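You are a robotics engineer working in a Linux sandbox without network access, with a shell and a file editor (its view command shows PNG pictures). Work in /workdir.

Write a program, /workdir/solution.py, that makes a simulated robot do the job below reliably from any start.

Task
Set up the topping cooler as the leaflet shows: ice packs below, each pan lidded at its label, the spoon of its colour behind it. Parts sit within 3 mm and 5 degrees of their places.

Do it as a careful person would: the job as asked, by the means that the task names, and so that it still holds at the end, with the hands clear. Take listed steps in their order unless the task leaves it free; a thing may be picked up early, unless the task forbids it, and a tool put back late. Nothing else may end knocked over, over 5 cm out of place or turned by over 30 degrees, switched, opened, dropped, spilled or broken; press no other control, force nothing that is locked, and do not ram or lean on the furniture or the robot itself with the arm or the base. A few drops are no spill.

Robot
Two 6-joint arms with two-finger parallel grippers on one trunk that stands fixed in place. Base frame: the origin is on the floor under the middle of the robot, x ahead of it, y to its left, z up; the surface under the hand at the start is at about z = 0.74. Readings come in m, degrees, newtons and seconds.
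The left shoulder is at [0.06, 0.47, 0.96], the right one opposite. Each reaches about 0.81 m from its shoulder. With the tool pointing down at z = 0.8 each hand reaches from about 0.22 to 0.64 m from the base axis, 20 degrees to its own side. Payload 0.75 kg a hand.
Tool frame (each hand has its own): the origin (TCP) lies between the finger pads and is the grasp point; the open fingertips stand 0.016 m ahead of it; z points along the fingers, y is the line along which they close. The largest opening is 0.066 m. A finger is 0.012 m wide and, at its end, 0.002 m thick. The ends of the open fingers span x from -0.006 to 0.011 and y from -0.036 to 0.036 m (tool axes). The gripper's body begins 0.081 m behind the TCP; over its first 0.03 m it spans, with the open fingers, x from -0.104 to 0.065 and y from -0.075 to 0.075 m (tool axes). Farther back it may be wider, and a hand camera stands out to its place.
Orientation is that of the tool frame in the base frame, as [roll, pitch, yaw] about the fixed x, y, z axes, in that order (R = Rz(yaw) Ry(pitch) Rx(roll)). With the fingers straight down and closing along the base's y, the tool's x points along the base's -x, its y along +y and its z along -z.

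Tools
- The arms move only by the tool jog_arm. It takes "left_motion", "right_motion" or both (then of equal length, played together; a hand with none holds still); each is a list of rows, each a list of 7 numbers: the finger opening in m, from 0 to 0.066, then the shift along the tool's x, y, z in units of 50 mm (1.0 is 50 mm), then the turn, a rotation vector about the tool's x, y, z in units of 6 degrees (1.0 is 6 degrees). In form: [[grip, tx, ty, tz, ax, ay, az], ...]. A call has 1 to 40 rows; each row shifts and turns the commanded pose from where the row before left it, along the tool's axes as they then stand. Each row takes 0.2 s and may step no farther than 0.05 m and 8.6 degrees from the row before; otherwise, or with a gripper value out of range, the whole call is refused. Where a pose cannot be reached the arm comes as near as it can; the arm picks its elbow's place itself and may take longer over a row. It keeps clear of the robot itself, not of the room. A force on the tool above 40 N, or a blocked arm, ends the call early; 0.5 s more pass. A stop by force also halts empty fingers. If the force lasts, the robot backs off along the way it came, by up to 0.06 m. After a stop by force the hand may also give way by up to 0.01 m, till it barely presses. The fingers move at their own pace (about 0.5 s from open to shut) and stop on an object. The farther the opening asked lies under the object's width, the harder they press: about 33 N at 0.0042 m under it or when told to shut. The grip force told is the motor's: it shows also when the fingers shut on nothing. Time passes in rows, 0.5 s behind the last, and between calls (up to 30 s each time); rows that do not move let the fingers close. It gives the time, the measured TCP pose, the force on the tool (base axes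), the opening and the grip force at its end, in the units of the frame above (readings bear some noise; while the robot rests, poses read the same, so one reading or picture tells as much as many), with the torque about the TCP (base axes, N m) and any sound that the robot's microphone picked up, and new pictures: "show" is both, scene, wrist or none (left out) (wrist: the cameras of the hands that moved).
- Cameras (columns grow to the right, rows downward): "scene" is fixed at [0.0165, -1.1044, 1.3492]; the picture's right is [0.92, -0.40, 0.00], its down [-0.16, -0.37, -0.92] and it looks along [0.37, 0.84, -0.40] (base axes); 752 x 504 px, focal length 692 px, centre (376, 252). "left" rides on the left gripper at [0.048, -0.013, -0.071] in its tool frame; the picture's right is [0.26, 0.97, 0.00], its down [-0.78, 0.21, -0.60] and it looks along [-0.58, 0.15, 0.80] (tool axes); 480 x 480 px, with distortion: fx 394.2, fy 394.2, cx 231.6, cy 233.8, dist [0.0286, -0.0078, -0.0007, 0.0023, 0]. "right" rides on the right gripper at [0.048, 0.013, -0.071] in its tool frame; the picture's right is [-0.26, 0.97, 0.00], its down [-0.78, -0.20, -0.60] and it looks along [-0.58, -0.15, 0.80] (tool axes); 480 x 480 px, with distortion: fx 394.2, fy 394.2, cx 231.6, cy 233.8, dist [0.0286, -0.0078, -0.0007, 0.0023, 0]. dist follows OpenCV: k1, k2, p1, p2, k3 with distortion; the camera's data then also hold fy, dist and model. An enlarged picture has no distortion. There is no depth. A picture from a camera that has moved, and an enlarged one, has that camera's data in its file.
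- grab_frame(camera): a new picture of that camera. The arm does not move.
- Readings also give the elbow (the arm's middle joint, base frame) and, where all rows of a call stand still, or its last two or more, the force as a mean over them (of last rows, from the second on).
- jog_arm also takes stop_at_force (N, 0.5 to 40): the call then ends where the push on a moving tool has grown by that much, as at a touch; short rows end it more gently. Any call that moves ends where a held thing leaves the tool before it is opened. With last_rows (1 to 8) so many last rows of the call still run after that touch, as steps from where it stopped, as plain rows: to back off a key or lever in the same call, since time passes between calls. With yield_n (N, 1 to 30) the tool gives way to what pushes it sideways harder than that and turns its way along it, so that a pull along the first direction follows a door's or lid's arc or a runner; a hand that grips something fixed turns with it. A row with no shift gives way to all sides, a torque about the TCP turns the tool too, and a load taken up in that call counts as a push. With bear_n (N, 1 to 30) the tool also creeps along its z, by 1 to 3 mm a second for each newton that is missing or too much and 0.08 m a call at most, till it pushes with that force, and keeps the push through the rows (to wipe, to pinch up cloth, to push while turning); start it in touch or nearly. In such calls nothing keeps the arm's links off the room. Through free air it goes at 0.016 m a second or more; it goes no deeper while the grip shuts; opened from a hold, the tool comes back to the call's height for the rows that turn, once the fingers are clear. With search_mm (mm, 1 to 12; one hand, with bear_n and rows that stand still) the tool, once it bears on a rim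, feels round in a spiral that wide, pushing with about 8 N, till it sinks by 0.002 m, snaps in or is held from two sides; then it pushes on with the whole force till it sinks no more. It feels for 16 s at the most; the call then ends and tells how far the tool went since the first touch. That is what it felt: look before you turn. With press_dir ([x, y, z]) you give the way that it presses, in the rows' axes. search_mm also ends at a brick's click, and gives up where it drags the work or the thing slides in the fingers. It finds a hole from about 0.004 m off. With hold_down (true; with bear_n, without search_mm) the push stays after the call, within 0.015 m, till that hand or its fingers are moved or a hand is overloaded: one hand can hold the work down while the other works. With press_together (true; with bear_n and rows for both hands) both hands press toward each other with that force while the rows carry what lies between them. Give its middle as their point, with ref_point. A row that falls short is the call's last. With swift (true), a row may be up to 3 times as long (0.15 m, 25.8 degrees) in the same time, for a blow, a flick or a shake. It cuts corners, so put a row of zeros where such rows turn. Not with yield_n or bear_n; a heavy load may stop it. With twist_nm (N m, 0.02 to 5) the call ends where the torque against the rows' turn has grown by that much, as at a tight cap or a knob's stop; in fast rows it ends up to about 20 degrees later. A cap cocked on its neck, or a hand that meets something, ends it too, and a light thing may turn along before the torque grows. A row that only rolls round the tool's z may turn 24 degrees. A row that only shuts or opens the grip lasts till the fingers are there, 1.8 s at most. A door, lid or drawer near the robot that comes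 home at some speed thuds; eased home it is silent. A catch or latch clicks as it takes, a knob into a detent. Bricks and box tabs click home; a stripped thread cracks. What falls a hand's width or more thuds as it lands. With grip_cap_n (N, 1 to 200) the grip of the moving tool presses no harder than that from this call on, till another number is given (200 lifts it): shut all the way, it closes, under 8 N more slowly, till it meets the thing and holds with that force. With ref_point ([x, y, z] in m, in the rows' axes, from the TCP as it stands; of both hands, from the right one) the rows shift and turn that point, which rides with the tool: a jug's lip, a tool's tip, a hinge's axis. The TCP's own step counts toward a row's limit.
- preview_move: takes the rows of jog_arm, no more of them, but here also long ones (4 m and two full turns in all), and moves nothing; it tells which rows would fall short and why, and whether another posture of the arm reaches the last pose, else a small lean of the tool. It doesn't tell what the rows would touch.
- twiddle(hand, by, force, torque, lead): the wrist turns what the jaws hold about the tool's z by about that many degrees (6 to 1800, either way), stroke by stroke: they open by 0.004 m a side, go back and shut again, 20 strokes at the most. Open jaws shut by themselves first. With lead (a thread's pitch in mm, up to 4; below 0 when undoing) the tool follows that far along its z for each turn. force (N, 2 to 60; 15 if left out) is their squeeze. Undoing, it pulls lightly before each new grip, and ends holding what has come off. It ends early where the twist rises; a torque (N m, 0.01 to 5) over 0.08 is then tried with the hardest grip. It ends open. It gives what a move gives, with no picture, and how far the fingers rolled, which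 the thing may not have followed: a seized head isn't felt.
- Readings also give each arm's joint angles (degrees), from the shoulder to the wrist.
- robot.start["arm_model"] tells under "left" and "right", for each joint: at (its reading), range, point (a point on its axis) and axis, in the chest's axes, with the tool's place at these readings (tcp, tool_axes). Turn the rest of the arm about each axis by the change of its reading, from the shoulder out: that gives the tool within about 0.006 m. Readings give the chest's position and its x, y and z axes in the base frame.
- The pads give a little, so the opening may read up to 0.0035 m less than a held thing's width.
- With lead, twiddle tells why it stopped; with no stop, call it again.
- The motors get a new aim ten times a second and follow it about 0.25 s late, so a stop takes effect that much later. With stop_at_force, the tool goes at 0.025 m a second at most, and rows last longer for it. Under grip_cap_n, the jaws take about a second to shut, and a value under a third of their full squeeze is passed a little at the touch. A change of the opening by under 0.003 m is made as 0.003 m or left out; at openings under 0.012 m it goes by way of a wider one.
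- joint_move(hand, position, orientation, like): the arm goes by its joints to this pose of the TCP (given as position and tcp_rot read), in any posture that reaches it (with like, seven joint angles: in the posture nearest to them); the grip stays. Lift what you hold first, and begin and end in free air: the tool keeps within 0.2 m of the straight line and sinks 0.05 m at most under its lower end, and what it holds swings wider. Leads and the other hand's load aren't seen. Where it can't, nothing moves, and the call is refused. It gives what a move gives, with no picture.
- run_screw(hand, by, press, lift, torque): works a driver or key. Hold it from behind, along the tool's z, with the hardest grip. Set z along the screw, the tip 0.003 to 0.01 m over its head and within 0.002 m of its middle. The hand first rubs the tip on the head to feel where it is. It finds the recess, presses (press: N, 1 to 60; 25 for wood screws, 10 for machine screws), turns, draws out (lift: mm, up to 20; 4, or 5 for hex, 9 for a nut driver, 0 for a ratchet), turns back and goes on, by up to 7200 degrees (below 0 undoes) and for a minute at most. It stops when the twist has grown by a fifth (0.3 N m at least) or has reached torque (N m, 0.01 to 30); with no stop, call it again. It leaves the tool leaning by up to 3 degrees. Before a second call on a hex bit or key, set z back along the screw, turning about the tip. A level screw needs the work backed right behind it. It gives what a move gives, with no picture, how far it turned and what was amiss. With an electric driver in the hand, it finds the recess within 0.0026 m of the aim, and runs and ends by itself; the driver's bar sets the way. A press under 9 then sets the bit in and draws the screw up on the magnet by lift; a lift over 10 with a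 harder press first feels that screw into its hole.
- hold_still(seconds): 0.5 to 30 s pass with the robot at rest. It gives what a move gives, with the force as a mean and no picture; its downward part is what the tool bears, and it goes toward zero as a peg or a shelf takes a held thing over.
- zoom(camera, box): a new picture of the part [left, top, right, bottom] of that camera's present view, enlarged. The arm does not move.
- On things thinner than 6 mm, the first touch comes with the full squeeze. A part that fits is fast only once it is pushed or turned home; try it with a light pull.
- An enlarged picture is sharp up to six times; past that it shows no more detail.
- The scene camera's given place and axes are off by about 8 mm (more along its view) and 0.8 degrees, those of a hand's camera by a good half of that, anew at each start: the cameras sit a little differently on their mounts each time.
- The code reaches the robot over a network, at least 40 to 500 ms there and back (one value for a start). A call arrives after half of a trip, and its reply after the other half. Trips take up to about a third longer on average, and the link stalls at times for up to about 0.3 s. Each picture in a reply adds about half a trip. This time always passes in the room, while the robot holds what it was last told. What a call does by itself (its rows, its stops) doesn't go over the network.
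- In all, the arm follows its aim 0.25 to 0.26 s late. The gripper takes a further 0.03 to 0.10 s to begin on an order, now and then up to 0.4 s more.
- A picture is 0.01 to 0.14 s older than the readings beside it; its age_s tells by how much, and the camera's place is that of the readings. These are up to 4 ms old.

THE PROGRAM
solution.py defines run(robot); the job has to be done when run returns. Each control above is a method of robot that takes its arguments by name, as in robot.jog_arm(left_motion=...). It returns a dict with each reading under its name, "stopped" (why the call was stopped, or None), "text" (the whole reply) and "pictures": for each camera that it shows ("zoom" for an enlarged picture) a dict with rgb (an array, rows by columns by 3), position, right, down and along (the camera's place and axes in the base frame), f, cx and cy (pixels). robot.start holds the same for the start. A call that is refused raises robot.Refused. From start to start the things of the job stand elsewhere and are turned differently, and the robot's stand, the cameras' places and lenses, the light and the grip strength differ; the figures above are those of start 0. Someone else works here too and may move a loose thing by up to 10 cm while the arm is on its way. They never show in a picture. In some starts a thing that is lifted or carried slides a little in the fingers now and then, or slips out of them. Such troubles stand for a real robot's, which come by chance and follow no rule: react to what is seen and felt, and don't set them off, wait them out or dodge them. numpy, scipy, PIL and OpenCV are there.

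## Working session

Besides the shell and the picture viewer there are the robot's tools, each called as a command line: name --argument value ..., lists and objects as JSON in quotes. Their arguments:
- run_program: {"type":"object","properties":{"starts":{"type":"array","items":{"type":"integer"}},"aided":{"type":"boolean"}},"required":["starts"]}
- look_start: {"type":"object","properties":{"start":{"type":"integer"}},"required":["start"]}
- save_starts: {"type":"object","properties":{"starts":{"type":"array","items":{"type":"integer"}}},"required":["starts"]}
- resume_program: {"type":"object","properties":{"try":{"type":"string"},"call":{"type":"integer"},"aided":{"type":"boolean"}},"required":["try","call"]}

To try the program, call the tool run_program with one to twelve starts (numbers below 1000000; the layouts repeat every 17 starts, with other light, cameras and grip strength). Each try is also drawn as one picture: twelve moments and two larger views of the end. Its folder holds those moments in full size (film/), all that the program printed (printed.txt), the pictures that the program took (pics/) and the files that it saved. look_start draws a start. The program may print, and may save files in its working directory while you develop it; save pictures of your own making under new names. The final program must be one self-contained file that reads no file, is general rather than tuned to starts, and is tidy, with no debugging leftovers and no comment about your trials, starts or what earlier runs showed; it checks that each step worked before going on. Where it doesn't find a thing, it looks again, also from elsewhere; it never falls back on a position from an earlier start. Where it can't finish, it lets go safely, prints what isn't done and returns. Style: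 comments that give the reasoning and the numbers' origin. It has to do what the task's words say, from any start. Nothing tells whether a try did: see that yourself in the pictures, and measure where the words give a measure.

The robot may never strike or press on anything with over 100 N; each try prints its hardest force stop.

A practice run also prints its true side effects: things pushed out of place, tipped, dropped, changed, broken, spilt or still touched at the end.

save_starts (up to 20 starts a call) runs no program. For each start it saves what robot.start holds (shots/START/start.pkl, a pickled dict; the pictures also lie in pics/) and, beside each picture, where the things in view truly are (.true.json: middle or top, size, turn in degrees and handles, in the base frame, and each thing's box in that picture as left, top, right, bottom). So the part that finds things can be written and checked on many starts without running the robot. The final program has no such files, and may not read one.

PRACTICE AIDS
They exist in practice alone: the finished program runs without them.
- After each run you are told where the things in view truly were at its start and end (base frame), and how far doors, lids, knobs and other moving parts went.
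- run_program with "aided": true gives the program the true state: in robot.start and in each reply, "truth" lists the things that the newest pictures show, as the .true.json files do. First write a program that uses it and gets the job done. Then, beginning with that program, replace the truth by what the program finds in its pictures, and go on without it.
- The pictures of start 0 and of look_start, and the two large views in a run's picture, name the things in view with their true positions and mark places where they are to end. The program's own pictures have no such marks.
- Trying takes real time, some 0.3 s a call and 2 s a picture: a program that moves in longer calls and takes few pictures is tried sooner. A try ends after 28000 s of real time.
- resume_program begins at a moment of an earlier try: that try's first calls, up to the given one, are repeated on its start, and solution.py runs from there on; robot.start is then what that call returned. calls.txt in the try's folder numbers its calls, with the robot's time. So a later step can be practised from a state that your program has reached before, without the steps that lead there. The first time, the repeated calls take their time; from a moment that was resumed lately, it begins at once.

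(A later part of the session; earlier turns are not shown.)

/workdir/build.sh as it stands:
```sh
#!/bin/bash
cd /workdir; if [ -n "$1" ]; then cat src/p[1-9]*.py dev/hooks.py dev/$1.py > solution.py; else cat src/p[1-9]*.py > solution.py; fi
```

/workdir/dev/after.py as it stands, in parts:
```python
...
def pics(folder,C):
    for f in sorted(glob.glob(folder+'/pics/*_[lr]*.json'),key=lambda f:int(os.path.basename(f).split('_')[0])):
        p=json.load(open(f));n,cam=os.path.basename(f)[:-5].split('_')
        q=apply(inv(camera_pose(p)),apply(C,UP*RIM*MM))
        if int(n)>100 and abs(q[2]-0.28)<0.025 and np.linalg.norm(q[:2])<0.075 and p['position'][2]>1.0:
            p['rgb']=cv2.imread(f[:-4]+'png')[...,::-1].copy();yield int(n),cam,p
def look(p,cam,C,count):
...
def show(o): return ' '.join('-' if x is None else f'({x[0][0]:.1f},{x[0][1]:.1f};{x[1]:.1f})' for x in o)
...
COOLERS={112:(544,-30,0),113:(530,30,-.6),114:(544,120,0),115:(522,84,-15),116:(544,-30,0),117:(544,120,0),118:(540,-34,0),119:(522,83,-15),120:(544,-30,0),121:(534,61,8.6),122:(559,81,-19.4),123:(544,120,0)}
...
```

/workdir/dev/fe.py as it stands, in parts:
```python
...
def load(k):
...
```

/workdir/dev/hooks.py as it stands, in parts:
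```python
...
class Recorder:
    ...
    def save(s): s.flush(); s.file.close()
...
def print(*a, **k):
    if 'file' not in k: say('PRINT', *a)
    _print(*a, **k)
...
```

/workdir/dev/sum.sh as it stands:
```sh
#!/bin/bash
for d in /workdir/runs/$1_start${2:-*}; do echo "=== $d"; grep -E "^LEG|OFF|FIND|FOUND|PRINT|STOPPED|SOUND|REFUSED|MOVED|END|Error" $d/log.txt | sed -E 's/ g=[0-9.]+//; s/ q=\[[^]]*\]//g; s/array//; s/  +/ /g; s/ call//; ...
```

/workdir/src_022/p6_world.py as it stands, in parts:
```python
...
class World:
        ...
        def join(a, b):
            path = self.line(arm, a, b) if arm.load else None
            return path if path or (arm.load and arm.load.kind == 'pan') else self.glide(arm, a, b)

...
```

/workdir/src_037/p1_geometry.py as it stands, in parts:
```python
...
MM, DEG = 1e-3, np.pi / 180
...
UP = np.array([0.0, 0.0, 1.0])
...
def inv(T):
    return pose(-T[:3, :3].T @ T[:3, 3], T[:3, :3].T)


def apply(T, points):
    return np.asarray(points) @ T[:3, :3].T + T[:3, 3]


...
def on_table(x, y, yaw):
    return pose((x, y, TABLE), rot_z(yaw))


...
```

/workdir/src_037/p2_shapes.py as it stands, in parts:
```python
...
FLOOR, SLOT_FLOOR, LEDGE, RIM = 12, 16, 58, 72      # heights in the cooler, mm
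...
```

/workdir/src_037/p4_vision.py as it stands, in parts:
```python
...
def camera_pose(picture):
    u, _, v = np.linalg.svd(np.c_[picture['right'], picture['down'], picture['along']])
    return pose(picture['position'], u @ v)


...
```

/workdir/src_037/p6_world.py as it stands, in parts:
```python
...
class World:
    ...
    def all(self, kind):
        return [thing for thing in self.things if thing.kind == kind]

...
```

```bash
cd /workdir/dev; cat > after2.py <<'E'
from after import *
def pics2(folder,C):
    for f in sorted(glob.glob(folder+'/pics/*_[lr]*.json'),key=lambda f:int(os.path.basename(f).split('_')[0])):
        p=json.load(open(f));n,cam=os.path.basename(f)[:-5].split('_')
        q=apply(inv(camera_pose(p)),apply(C,UP*RIM*MM))
        if 100<int(n)<620 and abs(q[2]-0.28)<0.03 and np.linalg.norm(q[:2])<0.1 and p['position'][2]>1.0:
            p['rgb']=cv2.imread(f[:-4]+'png')[...,::-1].copy();yield int(n),cam,p
def one(s):
    c=COOLERS[s];C=on_table(c[0]*MM,c[1]*MM,c[2]*DEG);out=[];ims=[]
    for n,cam,p in pics2(f'/workdir/runs/040_start{s}',C):
        o=look(p,cam,C,2)
        if o and all(x is not None for x in o): out.append(f'   {n}{cam[0]} {show(o)}');ims.append(cv2.putText(p['rgb'].copy(),f'{s}:{n}',(5,30),0,1,(255,255,0),2))
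    return f'{s}\n'+'\n'.join(out),ims
with Pool(2) as P:
    A=[]
    for t,ims in P.imap(one,[113,118,120,121,122]): print(t,flush=True);A+=(ims[:3]+[np.zeros((480,480,3))]*3)[:3]
save([cv2.resize(np.float32(i),(300,300),interpolation=cv2.INTER_AREA) for i in A],'ice40.png',6)
E
timeout 570 python3 after2.py 2>&1 | cut -c1-100
```

```text
113
   295l (-2.1,-1.6;0.0) (-0.7,1.5;0.1)
118
   197l (0.1,-1.7;0.9) (-0.3,-0.4;0.5)
120
   201l (0.3,-1.7;1.7) (1.3,0.2;0.0)
   217l (0.3,-1.9;1.7) (1.3,0.2;0.0)
   229r (-0.3,-1.7;1.8) (1.5,0.0;0.0)
121
   172l (-1.3,-0.1;0.1) (0.6,-0.7;0.3)
122
   318l (-1.4,-1.2;0.1) (-1.5,-0.6;0.1)
   362l (-1.3,-1.1;0.1) (-1.4,-0.5;0.2)
```

View /workdir/dev/ice40.png

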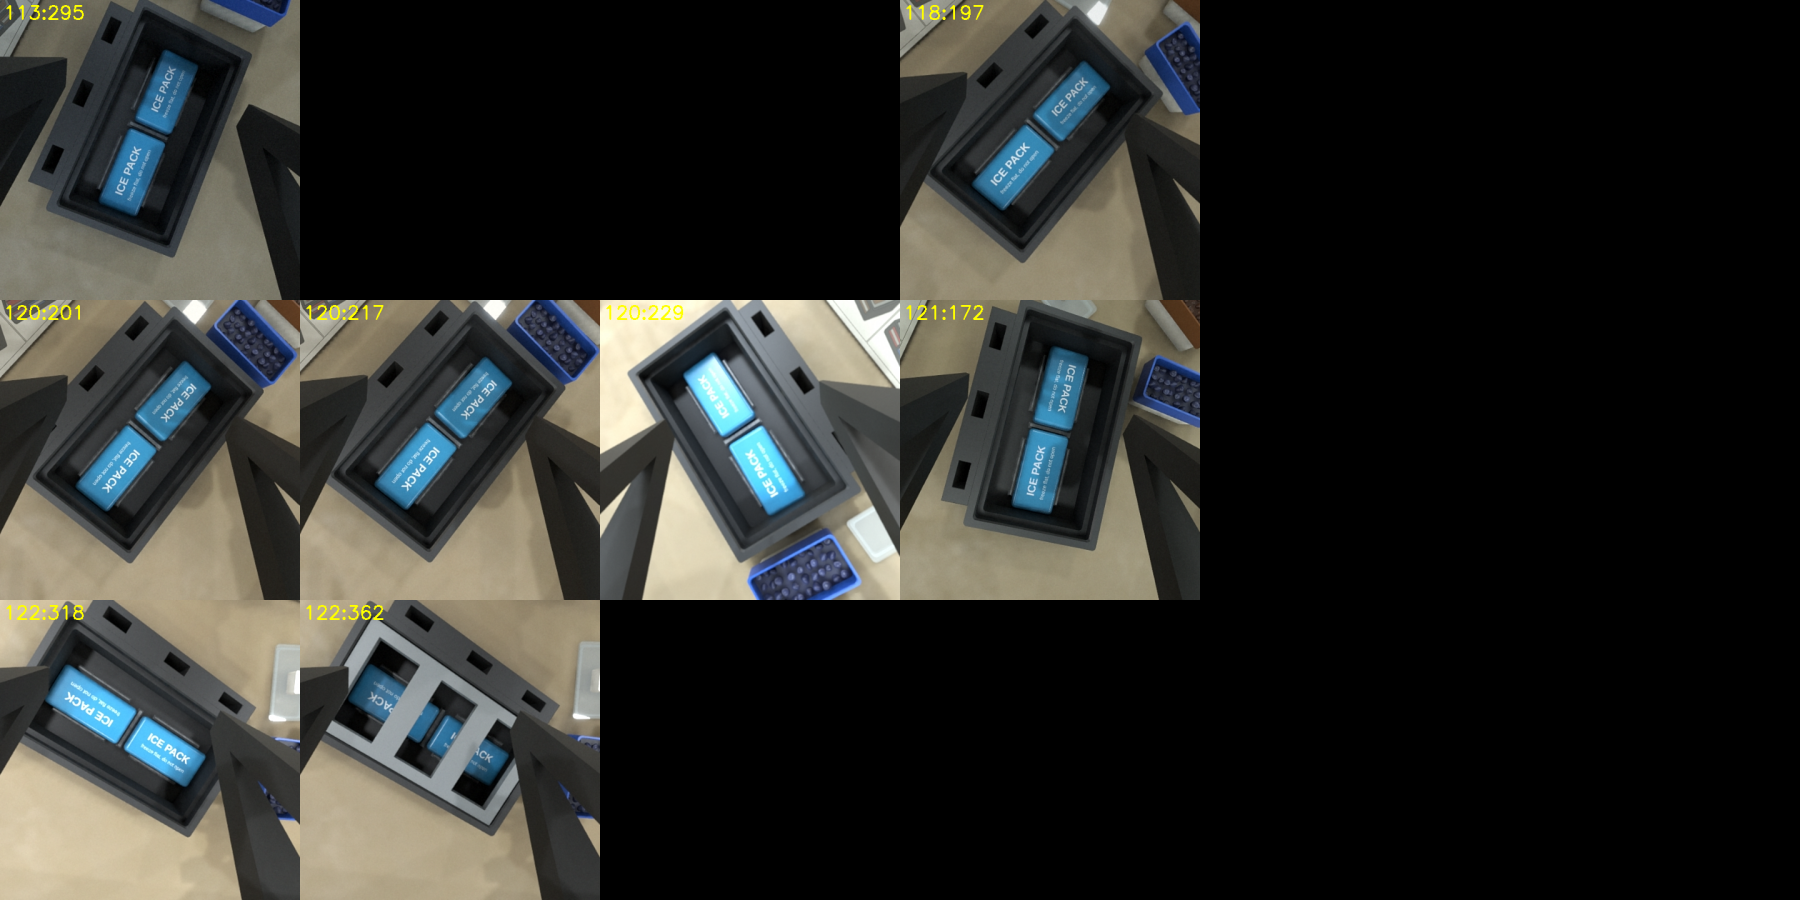

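```bash
cd /workdir; grep -n -i -E "stop|force|refus" runs/040_start117/calls.txt | head -5 | cut -c1-160; head -3 runs/040_start117/calls.txt; for s in 117 118; do echo == $s; python3 - <<E
import glob,json,os,numpy as np
last=None;out=[]
for f in sorted(glob.glob('runs/040_start$s/pics/*_[lr]*.json'),key=lambda f:int(os.path.basename(f).split('_')[0])):
    p=json.load(open(f));n,c=os.path.basename(f)[:-5].split('_');q=np.array(p['position'])
    if int(n)>(560 if $s==117 else 700) and q[2]<1.0:
        k=(c[0],*(q[:2]*20).round())
        if k!=last: out.append(f"{n}{c[0]}({q[0]*100:.0f},{q[1]*100:.0f},{q[2]*100:.0f})")
        last=k
print(' '.join(out))
E
done
```

```text
1 0.3 s grab_frame
2 4.8 s jog_arm
3 5.9 s joint_move
== 117
563r(66,-20,91) 626l(29,5,90) 681l(31,8,90) 698l(56,22,96) 723l(39,49,99) 746l(59,6,100) 807l(40,7,83) 816l(40,8,86) 826l(53,6,99) 865l(42,8,85) 896l(58,6,95) 953l(52,51,98) 987l(61,14,97) 1010l(42,46,98) 1026l(55,19,99) 1051r(35,1,99)
== 118
704r(55,-13,95) 732r(28,1,87) 747r(24,2,89) 758r(47,-11,94) 796r(64,-24,90) 811r(52,-5,97) 1028r(60,-35,90) 1043r(48,3,96) 1050r(49,2,94) 1084l(52,6,97) 1132l(37,38,99) 1139l(37,37,94) 1145l(28,-2,84) 1161r(30,-7,89) 1179r(53,-11,96) 1217l(46,36,100) 1232l(32,8,84) 1242r(32,14,91) 1256r(53,-3,95) 1303l(43,37,99) 1376l(40,7,83) 1382l(40,8,85) 1385l(32,-3,99) 1389l(40,8,85) 1437l(57,6,94) 1446l(32,-3,99) 1454l(59,6,98) 1528l(32,-3,99) 1532l(53,6,100) 1540l(52,6,94) 1544l(53,6,97) 1546l(52,6,97) 1577l(32,-3,99) 1581l(51,6,100) 1609l(32,-3,99)
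```

View /workdir/runs/040_start118/film.png

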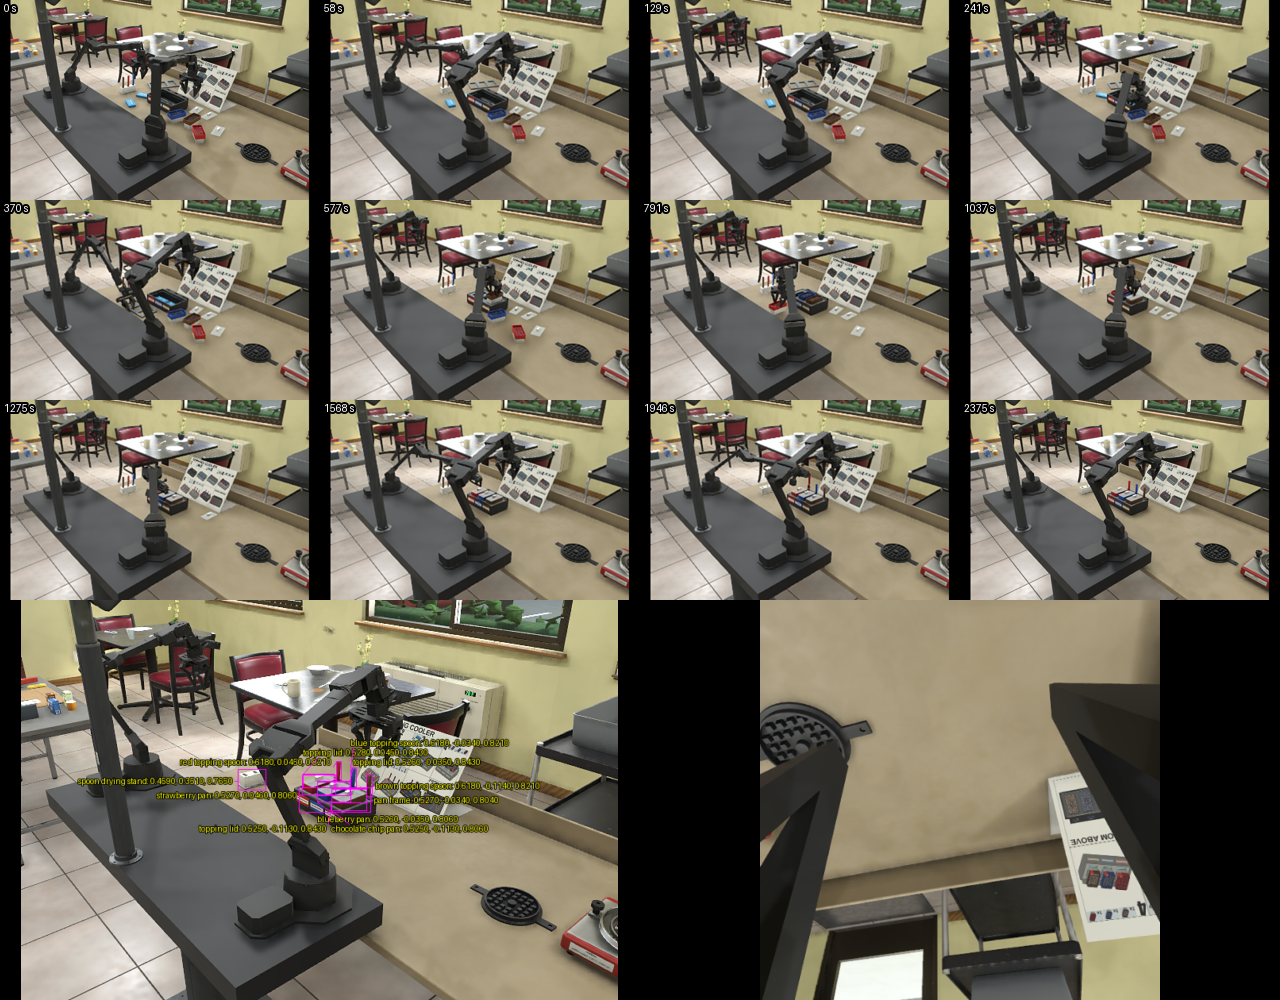

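```bash
cd /workdir; cp solution.py dev/final_040.py; cat dev/e8.py; ./build.sh e8; tail -3 solution.py | cut -c1-100
```

```text
def drag(world, thing, stance, place):
    R = world.robot; say('LEG drag', R.n, thing.name, thing.pose()[:3, 3], place[:3, 3], round(yaw_o
    r = _drag(world, thing, stance, place); say('LEG dragged', r, R.n, thing.pose()[:3, 3], yaw_of(t
```

run_program --starts '[117,118,120,103]' --aided true

```text
start 117: the program ran to its end; ended at 1792 s after 824 calls; force stops 0; side effects: none; picture: runs/041_start117/film.png
truly, at the start (base frame, m): ice pack middle [0.374, 0.29, 0.75], turned -120.0 degrees; ice pack middle [0.485, 0.332, 0.75], turned -107.0 degrees; pan frame middle [0.774, 0.5, 0.746], turned -54.0 degrees; strawberry pan middle [0.352, -0.266, 0.77], turned 105.0 degrees; topping lid middle [0.649, -0.082, 0.753], turned -67.0 degrees; red topping spoon middle [0.484, 0.484, 0.81], turned -77.0 degrees; blueberry pan middle [0.436, -0.07, 0.77], turned -103.0 degrees; topping lid middle [0.664, -0.179, 0.753], turned -90.0 degrees; blue topping spoon middle [0.528, 0.494, 0.81], turned -77.0 degrees; chocolate chip pan middle [0.494, -0.201, 0.77], turned -81.0 degrees; topping lid middle [0.638, -0.307, 0.753], turned 156.0 degrees; brown topping spoon middle [0.441, 0.473, 0.81], turned -77.0 degrees; topping cooler middle [0.544, 0.12, 0.776], turned -90.0 degrees
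truly, at the end (base frame, m): pan frame middle [0.53, 0.12, 0.804], turned -90.0 degrees; strawberry pan middle [0.53, 0.199, 0.806], turned 90.0 degrees; topping lid middle [0.531, 0.12, 0.843], turned 90.0 degrees; red topping spoon middle [0.622, 0.199, 0.821], turned -89.0 degrees; blueberry pan middle [0.53, 0.12, 0.806], turned -90.0 degrees; topping lid middle [0.53, 0.2, 0.843], turned 90.0 degrees; blue topping spoon middle [0.622, 0.119, 0.821], turned -90.0 degrees; chocolate chip pan middle [0.531, 0.041, 0.806], turned 90.0 degrees; topping lid middle [0.532, 0.042, 0.843], turned 90.0 degrees; brown topping spoon middle [0.622, 0.041, 0.821], turned -90.0 degrees; spoon drying stand middle [0.48, 0.483, 0.765], turned -77.0 degrees
the ice pack is not where it was; trying again
the lid has slipped out of the fingers; trying again

start 118: the program ran to its end; ended at 2198 s after 1358 calls; force stops 0; side effects: none; picture: runs/041_start118/film.png
truly, at the start (base frame, m): ice pack middle [0.346, 0.156, 0.75], turned -109.0 degrees; ice pack middle [0.496, 0.196, 0.75], turned -65.0 degrees; pan frame middle [0.756, 0.268, 0.746], turned 155.0 degrees; strawberry pan middle [0.392, -0.456, 0.77], turned 145.0 degrees; topping lid middle [0.633, -0.221, 0.753], turned -76.0 degrees; red topping spoon middle [0.466, 0.349, 0.81], turned -96.0 degrees; blueberry pan middle [0.442, -0.225, 0.77], turned -103.0 degrees; topping lid middle [0.64, -0.327, 0.753], turned -90.0 degrees; blue topping spoon middle [0.51, 0.345, 0.81], turned -96.0 degrees; chocolate chip pan middle [0.471, -0.33, 0.77], turned -84.0 degrees; topping lid middle [0.538, -0.484, 0.753], turned -70.0 degrees; brown topping spoon middle [0.421, 0.354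, 0.81], turned -96.0 degrees; topping cooler middle [0.544, -0.03, 0.776], turned -90.0 degrees; spoon drying stand middle [0.461, 0.35, 0.765], turned -96.0 degrees
truly, at the end (base frame, m): pan frame middle [0.526, -0.035, 0.804], turned 90.0 degrees; strawberry pan middle [0.524, 0.045, 0.806], turned -89.0 degrees; topping lid middle [0.526, -0.035, 0.843], turned -89.0 degrees; red topping spoon middle [0.619, 0.046, 0.821], turned -90.0 degrees; blueberry pan middle [0.526, -0.036, 0.806], turned -89.0 degrees; topping lid middle [0.525, 0.045, 0.843], turned -90.0 degrees; blue topping spoon middle [0.619, -0.034, 0.821], turned -90.0 degrees; chocolate chip pan middle [0.525, -0.115, 0.806], turned -90.0 degrees; topping lid middle [0.526, -0.114, 0.843], turned 90.0 degrees; brown topping spoon middle [0.619, -0.113, 0.821], turned -90.0 degrees; spoon drying stand middle [0.46, 0.351, 0.765], turned -96.0 degrees
Not done, as they are not in their places: brown pan

start 120: the program ran to its end; ended at 1609 s after 964 calls; force stops 0; side effects: none; picture: runs/041_start120/film.png
truly, at the start (base frame, m): ice pack middle [0.362, 0.096, 0.75], turned 37.0 degrees; ice pack middle [0.483, 0.197, 0.75], turned -103.0 degrees; pan frame middle [0.763, 0.309, 0.746], turned 44.0 degrees; strawberry pan middle [0.473, -0.423, 0.77], turned -73.0 degrees; topping lid middle [0.633, -0.228, 0.753], turned -88.0 degrees; red topping spoon middle [0.458, 0.324, 0.81], turned -104.0 degrees; blueberry pan middle [0.5, -0.212, 0.77], turned -92.0 degrees; topping lid middle [0.641, -0.336, 0.753], turned -92.0 degrees; blue topping spoon middle [0.501, 0.313, 0.81], turned -104.0 degrees; chocolate chip pan middle [0.477, -0.319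, 0.77], turned -89.0 degrees; topping lid middle [0.751, -0.422, 0.753], turned -89.0 degrees; brown topping spoon middle [0.414, 0.335, 0.81], turned -104.0 degrees; topping cooler middle [0.544, -0.03, 0.776], turned -90.0 degrees; spoon drying stand middle [0.453, 0.325, 0.765], turned -104.0 degrees
truly, at the end (base frame, m): pan frame middle [0.529, -0.03, 0.804], turned -90.0 degrees; strawberry pan middle [0.53, 0.049, 0.806], turned 90.0 degrees; topping lid middle [0.528, -0.11, 0.843], turned -91.0 degrees; red topping spoon middle [0.622, 0.049, 0.821], turned -90.0 degrees; blueberry pan middle [0.529, -0.031, 0.806], turned -90.0 degrees; topping lid middle [0.529, -0.03, 0.843], turned -90.0 degrees; blue topping spoon middle [0.621, -0.031, 0.821], turned -86.0 degrees; chocolate chip pan middle [0.529, -0.11, 0.806], turned -91.0 degrees; topping lid middle [0.531, 0.05, 0.843], turned -90.0 degrees; brown topping spoon middle [0.621, -0.108, 0.821], turned -90.0 degrees; spoon drying stand middle [0.453, 0.325, 0.765], turned -104.0 degrees
the frame is not where it was; trying again

start 103: the program ran to its end; ended at 1944 s after 1076 calls; force stops 0; side effects: none; picture: runs/041_start103/film.png
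truly, at the start (base frame, m): ice pack middle [0.362, 0.096, 0.75], turned 37.0 degrees; ice pack middle [0.483, 0.197, 0.75], turned -103.0 degrees; pan frame middle [0.763, 0.309, 0.746], turned 44.0 degrees; strawberry pan middle [0.473, -0.423, 0.77], turned -73.0 degrees; topping lid middle [0.633, -0.228, 0.753], turned -88.0 degrees; red topping spoon middle [0.458, 0.324, 0.81], turned -104.0 degrees; blueberry pan middle [0.5, -0.212, 0.77], turned -92.0 degrees; topping lid middle [0.641, -0.336, 0.753], turned -92.0 degrees; blue topping spoon middle [0.501, 0.313, 0.81], turned -104.0 degrees; chocolate chip pan middle [0.477, -0.319, 0.77], turned -89.0 degrees; topping lid middle [0.751, -0.422, 0.753], turned -89.0 degrees; brown topping spoon middle [0.414, 0.335, 0.81], turned -104.0 degrees; topping cooler middle [0.544, -0.03, 0.776], turned -90.0 degrees; spoon drying stand middle [0.453, 0.325, 0.765], turned -104.0 degrees
truly, at the end (base frame, m): pan frame middle [0.53, -0.029, 0.804], turned -90.0 degrees; strawberry pan middle [0.531, 0.051, 0.806], turned 90.0 degrees; topping lid middle [0.53, -0.108, 0.843], turned -90.0 degrees; red topping spoon middle [0.622, 0.051, 0.821], turned -90.0 degrees; blueberry pan middle [0.529, -0.029, 0.806], turned -90.0 degrees; topping lid middle [0.53, -0.029, 0.843], turned -90.0 degrees; blue topping spoon middle [0.622, -0.029, 0.821], turned -88.0 degrees; chocolate chip pan middle [0.531, -0.107, 0.806], turned 90.0 degrees; topping lid middle [0.531, 0.051, 0.843], turned -90.0 degrees; brown topping spoon middle [0.622, -0.109, 0.821], turned -90.0 degrees; spoon drying stand middle [0.451, 0.326, 0.765], turned -104.0 degrees
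the ice pack is not where it was; trying again
something is in the way of the right hand; trying again
something is in the way of the right hand; trying again
the left arm was stopped (row 18 (row 18: the arm can't take that pose from this posture; short by 0.007 m and 2.0 degrees)); trying again
```

```bash
cd /workdir; cp dev/final_040.py solution.py; grep -E "^LEG|OFF|FIND|FOUND|PRINT|STOPPED|SOUND|REFUSED|MOVED|END|Error" runs/041_start118/log.txt | sed -E 's/ g=[0-9.]+//; s/ q=\[[^]]*\]//g; s/array//; s/  +/ /g; s/ call//; s/tilt=//g; s/ 0\.7[0-9]* *\]/]/g; s/ \([0-9]+s\)//' | cut -c1-125
```

```text
LEG 50 t=135 ice pack right at [0.345 0.154] c=2.0 30 -> seat [ 0.527 -0.09] c=2.2 30
 OFF right ice pack [-0.6 -1.7 -0.1] 0.1 TRUE (([ 0., -2., 0.]), 0.0, 0)
LEG 110 t=258 ice pack left at [0.495 0.194] c=2.0 30F -> seat [0.527 0.025] c=1.1 30F
 OFF left ice pack [-0.9 -1. -0. ] 0.5 TRUE (([-1., -1., 0.]), 0.0, 0)
LEG 152 t=325 frame left at [0.756 0.265] c=2.8 40 -> spot [0.35 0.06] c=2.3 40
LEG 175 t=369 frame right at [0.35 0.06] c=0.3 20F -> seat [ 0.527 -0.032] c=0.3 20F
 OFF right frame [-1.3 -1.2 -0. ] 0.2 TRUE (([-2., -1., 0.]), 0.0, 0)
LEG 246 t=472 brown pan right at [ 0.471 -0.331] c=0.5 20F -> seat [ 0.525 -0.113] c=0.3 20F
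 OFF right brown pan [-0.9 -0.5 0.2] 0.2 TRUE (([-1., 0., 0.]), 0.0, 0)
LEG 292 t=544 blue pan right at [ 0.441 -0.225] c=0.4 30F -> seat [ 0.525 -0.034] c=0.5 30F
 OFF right blue pan [-3.1 -0.3 -4.5] 2.0 TRUE (([-2., -2., 0.]), 0.0, 0)
LEG 341 t=618 blue pan right at [ 0.522 -0.034] c=0.7 22F -> seat [ 0.525 -0.034] c=0.8 20F
LEG 346 t=632 blue pan right at [ 0.522 -0.041] c=1.2 31F -> seat [ 0.525 -0.034] c=1.0 30F
LEG 356 t=653 blue pan right at [ 0.523 -0.036] c=1.5 30F -> seat [ 0.525 -0.034] c=1.0 30F
 OFF right blue pan [-1.5 -2.1 -0.2] 0.6 TRUE (([-1., -2., 0.]), 0.0, 0)
LEG 411 t=732 blue pan right at [ 0.523 -0.038] c=1.2 29F -> seat [ 0.524 -0.035] c=1.0 30F
 OFF right blue pan [-2.4 -2.4 -0.4] 0.9 TRUE (([-2., -3., 0.]), 0.0, 0)
LEG 463 t=804 blue pan right at [ 0.522 -0.039] c=0.7 19F -> seat [ 0.524 -0.036] c=0.7 20F
 OFF right blue pan [-2.6 1.2 -4.3] 2.2 TRUE (([-1., 0., 0.]), 0.0, 0)
LEG 517 t=880 blue pan right at [ 0.523 -0.034] c=1.9 42F -> seat [ 0.524 -0.036] c=0.8 40F
LEG 522 t=894 blue pan right at [ 0.519 -0.036] c=1.0 40F -> seat [ 0.524 -0.036] c=0.8 40F
 OFF right blue pan [-3.2 0.6 -4.7] 2.1 TRUE (([-1., -1., 0.]), 0.0, 0)
LEG 576 t=964 blue pan right at [ 0.522 -0.035] c=0.6 31F -> seat [ 0.524 -0.036] c=1.4 30F
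LEG 581 t=977 blue pan right at [ 0.522 -0.044] c=2.1 41F -> seat [ 0.524 -0.036] c=1.4 40F
LEG 590 t=988 red pan right at [ 0.392 -0.457] c=0.3 10F -> spot [0.3 0.] c=0.3 10F
LEG 613 t=1026 red pan left at [ 0.3 -0.001] c=0.4 20F -> seat [0.524 0.043] c=1.1 20F
 OFF left red pan [ 2. -0.9 -0.1] 0.5 TRUE (([ 2., -1., 0.]), 0.0, 0)
LEG 668 t=1115 red pan left at [0.526 0.042] c=0.4 30F -> seat [0.524 0.043] c=0.4 30F
 OFF left red pan [-0.6 0.2 1. ] 1.0 TRUE (([0., 0., 0.]), 0.0, 0)
LEG 709 t=1179 lid right at [ 0.538 -0.484] c=0.3 20F -> seat [ 0.525 -0.116 0.831] c=0.3 20F
 OFF right lid [-0.9 -1.5 -0.5] 0.7 TRUE (([ 0., -1., 0.]), 0.0, 0)
LEG 762 t=1264 lid right at [ 0.633 -0.22] c=0.6 30F -> seat [ 0.524 -0.038 0.831] c=0.4 30F
 OFF right lid [-0.1 -3.1 -0.2] 0.3 TRUE (([ 0., -3., 0.]), 0.0, 0)
LEG 805 t=1334 lid right at [ 0.524 -0.039 0.83 ] c=0.7 40F -> seat [ 0.524 -0.037 0.83 ] c=0.7 40F
 OFF right lid [-1.1 -2.9 -0.2] 0.1 TRUE (([-1., -2., 0.]), 0.0, 0)
LEG 853 t=1403 lid right at [ 0.523 -0.039 0.83 ] c=1.0 30F -> seat [ 0.525 -0.037 0.83 ] c=0.9 30F
 OFF right lid [-1. -2. -0.2] 0.3 TRUE (([-1., -1., 0.]), 1.0, 0)
LEG 912 t=1486 lid right at [ 0.641 -0.327] c=3.5 50F -> seat [0.523 0.043 0.83 ] c=2.2 50F
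 OFF right lid [-2.8 -2.8 -0. ] 0.1 TRUE (([-3., -2., 0.]), 0.0, 0)
LEG 976 t=1578 lid left at [0.521 0.04 0.83 ] c=0.5 30F -> seat [0.523 0.043 0.83 ] c=0.4 30F
 OFF left lid [-2.1 -0.2 -0.3] 0.2 TRUE (([-2., 0., 0.]), 0.0, 0)
LEG 1024 t=1651 brown spoon left at [0.415 0.353] c=2.0 65F -> spot [0.35 0.265] c=1.4 20
LEG 1061 t=1716 brown spoon right at [ 0.383 -0.177] c=1.4 40F -> seat [ 0.615 -0.114] c=2.8 48
 OFF right brown spoon [ 2.5 -1.9 0. ] 2.3 TRUE (([ 2.1, -1. , 0. ]), 0.0, 2)
LEG 1099 t=1781 brown spoon right at [ 0.615 -0.115] c=1.1 48F -> seat [ 0.615 -0.114] c=1.1 48F
 OFF right brown spoon [ 2.5 -0.9 -0.5] 3.0 TRUE (([2.1, 0. , 0. ]), 0.0, 3)
LEG 1166 t=1867 blue spoon left at [0.504 0.343] c=2.0 65F -> spot [0.3 0.265] c=1.4 20
LEG 1191 t=1923 blue spoon right at [0.299 0.266] c=1.0 30F -> seat [ 0.615 -0.035] c=4.0 58
 OFF right blue spoon [ 2.4 -0.2 -0.2] 2.1 TRUE (([2.1, 0. , 0. ]), 1.0, 2)
LEG 1244 t=2005 red spoon left at [0.458 0.348] c=1.8 55F -> seat [0.614 0.045] c=5.3 58F
 OFF left red spoon [2.5 1.3 0.1] 2.9 TRUE (([2.1, 2. , 0. ]), 1.0, 3)
LEG 1298 t=2089 red spoon left at [0.614 0.046] c=2.5 47F -> seat [0.614 0.044] c=2.4 48F
 OFF left red spoon [ 2.2 0.6 -0. ] 3.3 TRUE (([2.1, 1. , 0. ]), 0.0, 3)
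 OFF right ice pack [-0.1 -1.8 -0.1] 0.0 TRUE (([ 1., -1., 0.]), 0.0, 0)
 OFF right ice pack [-0.6 -1.3 -0.1] 0.4 TRUE (([-1., 0., 0.]), 0.0, 0)
 OFF right frame [-1. -1. -0.3] 0.2 TRUE (([-1., -1., 0.]), 0.0, 0)
 OFF right brown pan [-2.1 -2. 0.2] 0.1 TRUE (([-2., -2., 0.]), 0.0, 0)
 OFF right blue pan [-1. -2.4 0.2] 0.4 TRUE (([-1., -2., 0.]), 1.0, 0)
 OFF right red pan [-2.4 -0.7 0.4] 0.6 TRUE (([-3., 0., 0.]), 1.0, 0)
 OFF right lid [-1.6 -1.5 -0.5] 0.5 TRUE (([-1., -1., 0.]), 0.0, 0)
 OFF right lid [-0.9 -1.5 -0.7] 0.4 TRUE (([-1., -1., 0.]), 1.0, 0)
 OFF right lid [-2.1 -0.3 -0.4] 0.5 TRUE (([-2., 0., 0.]), 0.0, 0)
 OFF right brown spoon [ 2.5 -1. -0.2] 4.0 TRUE (([2.1, 0. , 0. ]), 0.0, 3)
 OFF right blue spoon [ 2.2 -0.3 -0.1] 2.4 TRUE (([2.1, 0. , 0. ]), 0.0, 2)
 OFF right red spoon [ 2.4 0.6 -0.2] 3.0 TRUE (([2.1, 1. , 0. ]), 0.0, 3)
 OFF left ice pack [-0.1 -1.8 -0.1] 0.0 TRUE (([ 1., -1., 0.]), 0.0, 0)
 OFF left ice pack [-0.6 -1.3 -0.1] 0.4 TRUE (([-1., 0., 0.]), 0.0, 0)
 OFF left frame [-1. -1. -0.3] 0.2 TRUE (([-1., -1., 0.]), 0.0, 0)
 OFF left brown pan [-2.1 -2. 0.2] 0.1 TRUE (([-2., -2., 0.]), 0.0, 0)
 OFF left blue pan [-1. -2.3 0.2] 0.3 TRUE (([-1., -2., 0.]), 1.0, 0)
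 OFF left red pan [-2.4 -0.7 0.4] 0.6 TRUE (([-3., 0., 0.]), 1.0, 0)
 OFF left lid [-1.6 -1.6 -0.5] 0.5 TRUE (([-1., -1., 0.]), 0.0, 0)
 OFF left lid [-0.9 -1.4 -0.8] 0.4 TRUE (([-1., -1., 0.]), 1.0, 0)
 OFF left lid [-1.9 -0.2 -0.4] 0.5 TRUE (([-2., 0., 0.]), 0.0, 0)
 OFF left brown spoon [ 2.3 -1.1 -0.2] 4.1 TRUE (([2.1, 0. , 0. ]), 0.0, 3)
 OFF left blue spoon [ 2.2 -0.3 -0.2] 2.4 TRUE (([2.1, 0. , 0. ]), 0.0, 2)
 OFF left red spoon [ 2.4 0.7 -0. ] 3.0 TRUE (([2.1, 1. , 0. ]), 0.0, 3)
PRINT Not done, as they are not in their places: brown pan
END 1358 2197.4 2146.9380025863647
```

```bash
cd /workdir; awk '/^LEG call 292/,/^LEG call 356/' runs/041_start118/log.txt | grep -v picture | sed -E 's/  +/ /g; s/\[ /[/g' | cut -c1-170 | head -90
```

```text
LEG call 292 t=544 blue pan right g=0.0 at [0.441 -0.225 0.741] c=0.4 tilt=30F q=[45 27 112 -50 34 -81] -> seat [0.525 -0.034 0.777] c=0.5 tilt=30F q=[51 53 54 -27 57 -11
 move 295 right 41 [45. 20. 111. -42. 40. -92.] [0. -0. 0.7 -0.4 -0.4 -0.1]
 see blue pan True r111:0.85 [-1.6 -1.8 0.2 0. 0. -0. ]
 settle 298 [18. 3. 1.6] [-0.1 0.8 -0.6 -0.5 0.1 0.1]
 see blue pan True r118:0.85 [-0. 0. -0.1 0. -0. -0. ]
 settle 300 [1.8 0.7] [-0.1 0.7 -0.6 -0.5 0.1 0.2]
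 settle 301 [6. 1.3] [-0.1 0.6 -0.6 -0.2 0.3 -0.1]
 settle 302 [5.3 0.6] [-0. 0.7 -0.6 -0.1 0.3 -0.1]
 see blue pan True r124:0.85 [0. -0.2 -0.1 0. -0. 0. ]
 settle 303 [1.1] [-0. 0.7 -0.6 -0.1 0.3 -0.1]
 see blue pan True r101:0.87 [0.3 0.2 0.2 0.1 -0.2 0.1]
leg call 306 t=568 blue pan right g=0.0 at [0.435 -0.229 0.766] c=0.0 tilt=30F q=[45 23 113 -46 37 -86] -> seat [0.525 -0.034 0.777] c=0.5 tilt=30F q=[51 53 54 -27 57 -11
 move 307 right 25 [51. 50. 50. -25. 63. -121.] [-0.2 -0.1 -0.8 -0.1 0.2 -0.2]
 see cooler True s181:0.64 r- r- s181:0.64 s181:0.64 r- r- s181:0.64 s181:0.64 r- r- s181:0.64 [-0. -0. 0.1 0. -0. -0.1]
 see frame True r17:0.88 [-0. 0. -0. 0. 0. -0.]
 see brown pan False r41:0.36 [0. 0. 0. 0. 0. 0.]
 see blue pan True r101:0.87 s80:0.76 [-0.3 0.3 -0.1 0.3 0.3 0. ]
 settle 310 [6.8 1.9] [-0.2 0.5 -1.2 -0.3 0.4 -0.3]
 settle 311 [3.8 0.7] [-0.2 0.6 -1.4 -0.4 0.5 -0.3]
 see cooler True s185:0.60 r- r- s185:0.60 s185:0.60 r- r- s185:0.60 s185:0.60 r- r- s185:0.60 [-0. -0. 0.1 0. 0. -0. ]
 see frame True r16:0.88 [-0. -0. -0. 0. -0. -0.]
 see brown pan False r40:0.36 [0. 0. 0. 0. 0. 0.]
 see blue pan True r101:0.85 s67:0.77 [0. -0.1 0. -0.1 0. 0. ]
 settle 318 [3.3 1.7 1.9 1.2 1.7 1. ] [-0.1 0.6 -1.4 -0.3 0.5 -0.5]
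 settle 320 [6.1 2. 0.9] [-0.1 0.4 -1.1 -0.3 0.3 -0.5]
 settle 321 [6. 0.9] [-0.1 0.5 -1.3 -0.3 0.4 -0.6]
 settle 322 [6.7 0.7] [-0.1 0.6 -1.4 -0.3 0.5 -0.7]
 settle 322 [0.7] [-0.1 0.6 -1.4 -0.3 0.5 -0.7]
 see cooler True s243:0.53 r40:0.66 r40:0.66 s241:0.52 s243:0.53 r35:0.91 r35:0.91 s241:0.52 s242:0.52 r35:0.91 r36:0.91 s241:0.52 [-0. 0. 0. -0. 0. -0.]
 see frame True r26:0.87 [0. 0.1 -0. 0. -0. -0. ]
 see brown pan True r40:0.72 [0. 0. 0. 0. -0. -0.]
 see blue pan True r101:0.80 s38:0.81 [0.2 -0. 0.1 -0. -0.3 -0. ]
 settle 324 [2.6] [-0.1 0.6 -1.4 -0.3 0.5 -0.7]
 settle 326 [2.6 1.7 1. ] [-0.2 0.5 -1.2 -0.2 0.3 -0.7]
 see cooler True s241:0.53 r40:0.66 r40:0.66 s243:0.54 s241:0.53 r36:0.90 r36:0.90 s241:0.53 s241:0.53 r36:0.90 r36:0.90 s241:0.53 [-0. 0. -0. -0. 0. 0.]
 see frame True r27:0.87 [-0. 0. -0. 0. -0. -0.]
 see brown pan True r41:0.70 [-0. 0. 0. 0. 0. 0.]
 see blue pan True r101:0.79 s38:0.82 [0. -0. 0. -0. -0.1 -0. ]
 settle 328 [3.] [-0.2 0.5 -1.2 -0.2 0.3 -0.7]
 settle 332 [3. 2.8 1.3 1.2 0.8] [-0.1 0.6 -1.1 -0.1 0.5 -0.6]
 see cooler True s240:0.53 r41:0.64 r41:0.64 s240:0.53 s240:0.53 r35:0.91 r35:0.91 s240:0.53 s240:0.53 r35:0.91 r36:0.91 s240:0.53 [-0. -0. 0. -0. 0. -0.]
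 see frame True r26:0.88 [0. 0. -0. 0. -0. -0.]
 see brown pan True r42:0.70 [-0. 0. 0. 0. -0. -0.]
 see blue pan True r101:0.81 s37:0.83 [0.1 -0. 0. -0. -0.1 -0. ]
 settle 334 [2.8] [-0.1 0.6 -1.1 -0.1 0.5 -0.6]
 move 339 right 44 [30. 42. 46. 32. 67. 124.] [0.2 0.1 1.3 0.3 -0.7 0.3]
 see cooler True s152:0.64 r246:0.71 r243:0.72 s152:0.64 s152:0.64 r246:0.71 r244:0.72 s151:0.64 [-0.1 -0.2 -0.1 -0. 0. 0.1]
 see blue pan True s- r101:0.66 r101:0.66 s- s- r101:0.72 r101:0.72 s- s- r70:0.73 [-0.9 2. -4.5 0.7 -1.8 -0.3]
 see brown pan True s58:0.81 r64:0.75 [0. 0.1 0. 0. -0. 0. ]
 see frame True s- r189:0.89 [-0. -0.1 -0. -0. -0. 0.1]
 see ice pack True s- r16:0.35 r16:0.35 s- [0. 0. -0. -0. -0. 0.1]
 off right ice pack [-0.1 -1.8 -0.2] 0.0 TRUE (array([0., -2., 0.]), 0.0, 0)
 off right ice pack [-1. -1.3 -0.1] 0.5 TRUE (array([-1., -0., 0.]), 0.0, 0)
 off right frame [-1.1 -0.9 -0.2] 0.2 TRUE (array([-1., -1., 0.]), 0.0, 0)
 off right brown pan [-0.9 -0.5 0.3] 0.2 TRUE (array([-1., 0., 0.]), 0.0, 0)
 OFF right blue pan [-3.1 -0.3 -4.5] 2.0 TRUE (array([-2., -2., 0.]), 0.0, 0)
LEG call 341 t=618 blue pan right g=1.0 at [0.522 -0.034 0.772] c=0.7 tilt=22F q=[50 53 51 -18 62 -123] -> seat [0.525 -0.034 0.777] c=0.8 tilt=20F q=[49 56 46 -16 67 -12
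 move 344 right 44 [50. 50. 47. -17. 69. -126.] [0.2 -0.2 -0.5 -0.1 -0.6 0.3]
 see cooler True s254:0.55 r50:0.68 r48:0.79 s256:0.55 s254:0.55 r57:0.59 r55:0.60 s254:0.55 s254:0.55 r66:0.49 r55:0.61 s254:0.55 [0.1 0. -0. -0. -0. -0.1]
 see frame True r56:0.88 [-0. 0.2 0. 0. 0. -0.1]
 see brown pan True r40:0.51 [-0. -0.1 0. 0. 0. -0. ]
 see ice pack True r18:0.44 [0. 0.2 0.1 -0. 0. -0.2]
 see blue pan True r91:0.89 s60:0.27 s59:0.65 r92:0.31 r91:0.89 s60:0.36 s59:0.70 r92:0.56 r91:0.89 s60:0.48 [-0.3 -7.7 2.4 -5.8 1.1 0.3]
LEG call 346 t=632 blue pan right g=0.0 at [0.522 -0.041 0.775] c=1.2 tilt=31F q=[52 55 51 150 -62 62] -> seat [0.525 -0.034 0.777] c=1.0 tilt=30F q=[51 53 54 153 -57 63]
 move 349 right 49 [52. 52. 46. 151. -68. 58.] [-0.3 0. 0. -0.1 0.2 -0.2]
 see cooler True s251:0.53 r61:0.63 r56:0.76 s251:0.53 s251:0.53 r92:0.53 r92:0.53 s251:0.53 s251:0.53 r58:0.69 r59:0.65 s250:0.53 [0.1 0.1 -0.1 -0. -0. 0. ]
 see frame True r89:0.89 [-0. 0.1 0. 0. 0. -0. ]
 see brown pan True r66:0.62 [0.1 0.1 -0. 0. -0. -0.1]
 see blue pan True r104:0.69 s72:0.48 s73:0.47 r104:0.52 r104:0.80 s72:0.37 s71:0.79 r105:0.66 [-0.5 3.2 2.2 3.4 0.8 -0.2]
 settle 354 [15.1 3.1 2.5 1.3] [-0.1 0.8 -1. -0.3 -0.2 -0.4]
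 see cooler True s248:0.52 r60:0.55 r60:0.55 s248:0.52 s248:0.52 r50:0.65 r50:0.65 s248:0.52 s247:0.53 r50:0.65 r44:0.89 s247:0.53 [-0.1 0.1 0. 0. 0. -0. ]
 see frame True r55:0.87 [0. -0.1 0. 0. 0. 0. ]
 see brown pan True r49:0.60 [-0. 0. 0. 0. 0. -0.]
 see blue pan True r117:0.51 s51:0.70 s51:0.72 r117:0.54 r116:0.84 s50:0.84 [1.6 1.9 0.6 1.6 -0.3 0.3]
LEG call 356 t=653 blue pan right g=0.0 at [0.523 -0.036 0.777] c=1.5 tilt=30F q=[51 52 55 -28 56 -117] -> seat [0.525 -0.034 0.777] c=1.0 tilt=30F q=[51 53 54 -27 57 -11
```

```bash
cd /workdir && cmp solution.py dev/final_040.py && echo same && wc -l solution.py && python3 -c "import ast;ast.parse(open('solution.py').read());print('parses')" && grep -nE "open\(|pickle|truth|np\.load|imread|imwrite" solution.py | head; ls runs | tail -20; ls src
```

```text
same
2558 solution.py
parses
036_start108
036_start109
036_start110
036_start111
040_start112
040_start113
040_start114
040_start115
040_start116
040_start117
040_start118
040_start119
040_start120
040_start121
040_start122
040_start123
041_start103
041_start117
041_start118
041_start120
p1_geometry.py
p2_shapes.py
p3_belief.py
p4_vision.py
p5_arm.py
p6_world.py
p7_search.py
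p8_plan.py
p9a_hands.py
p9b_job.py
```

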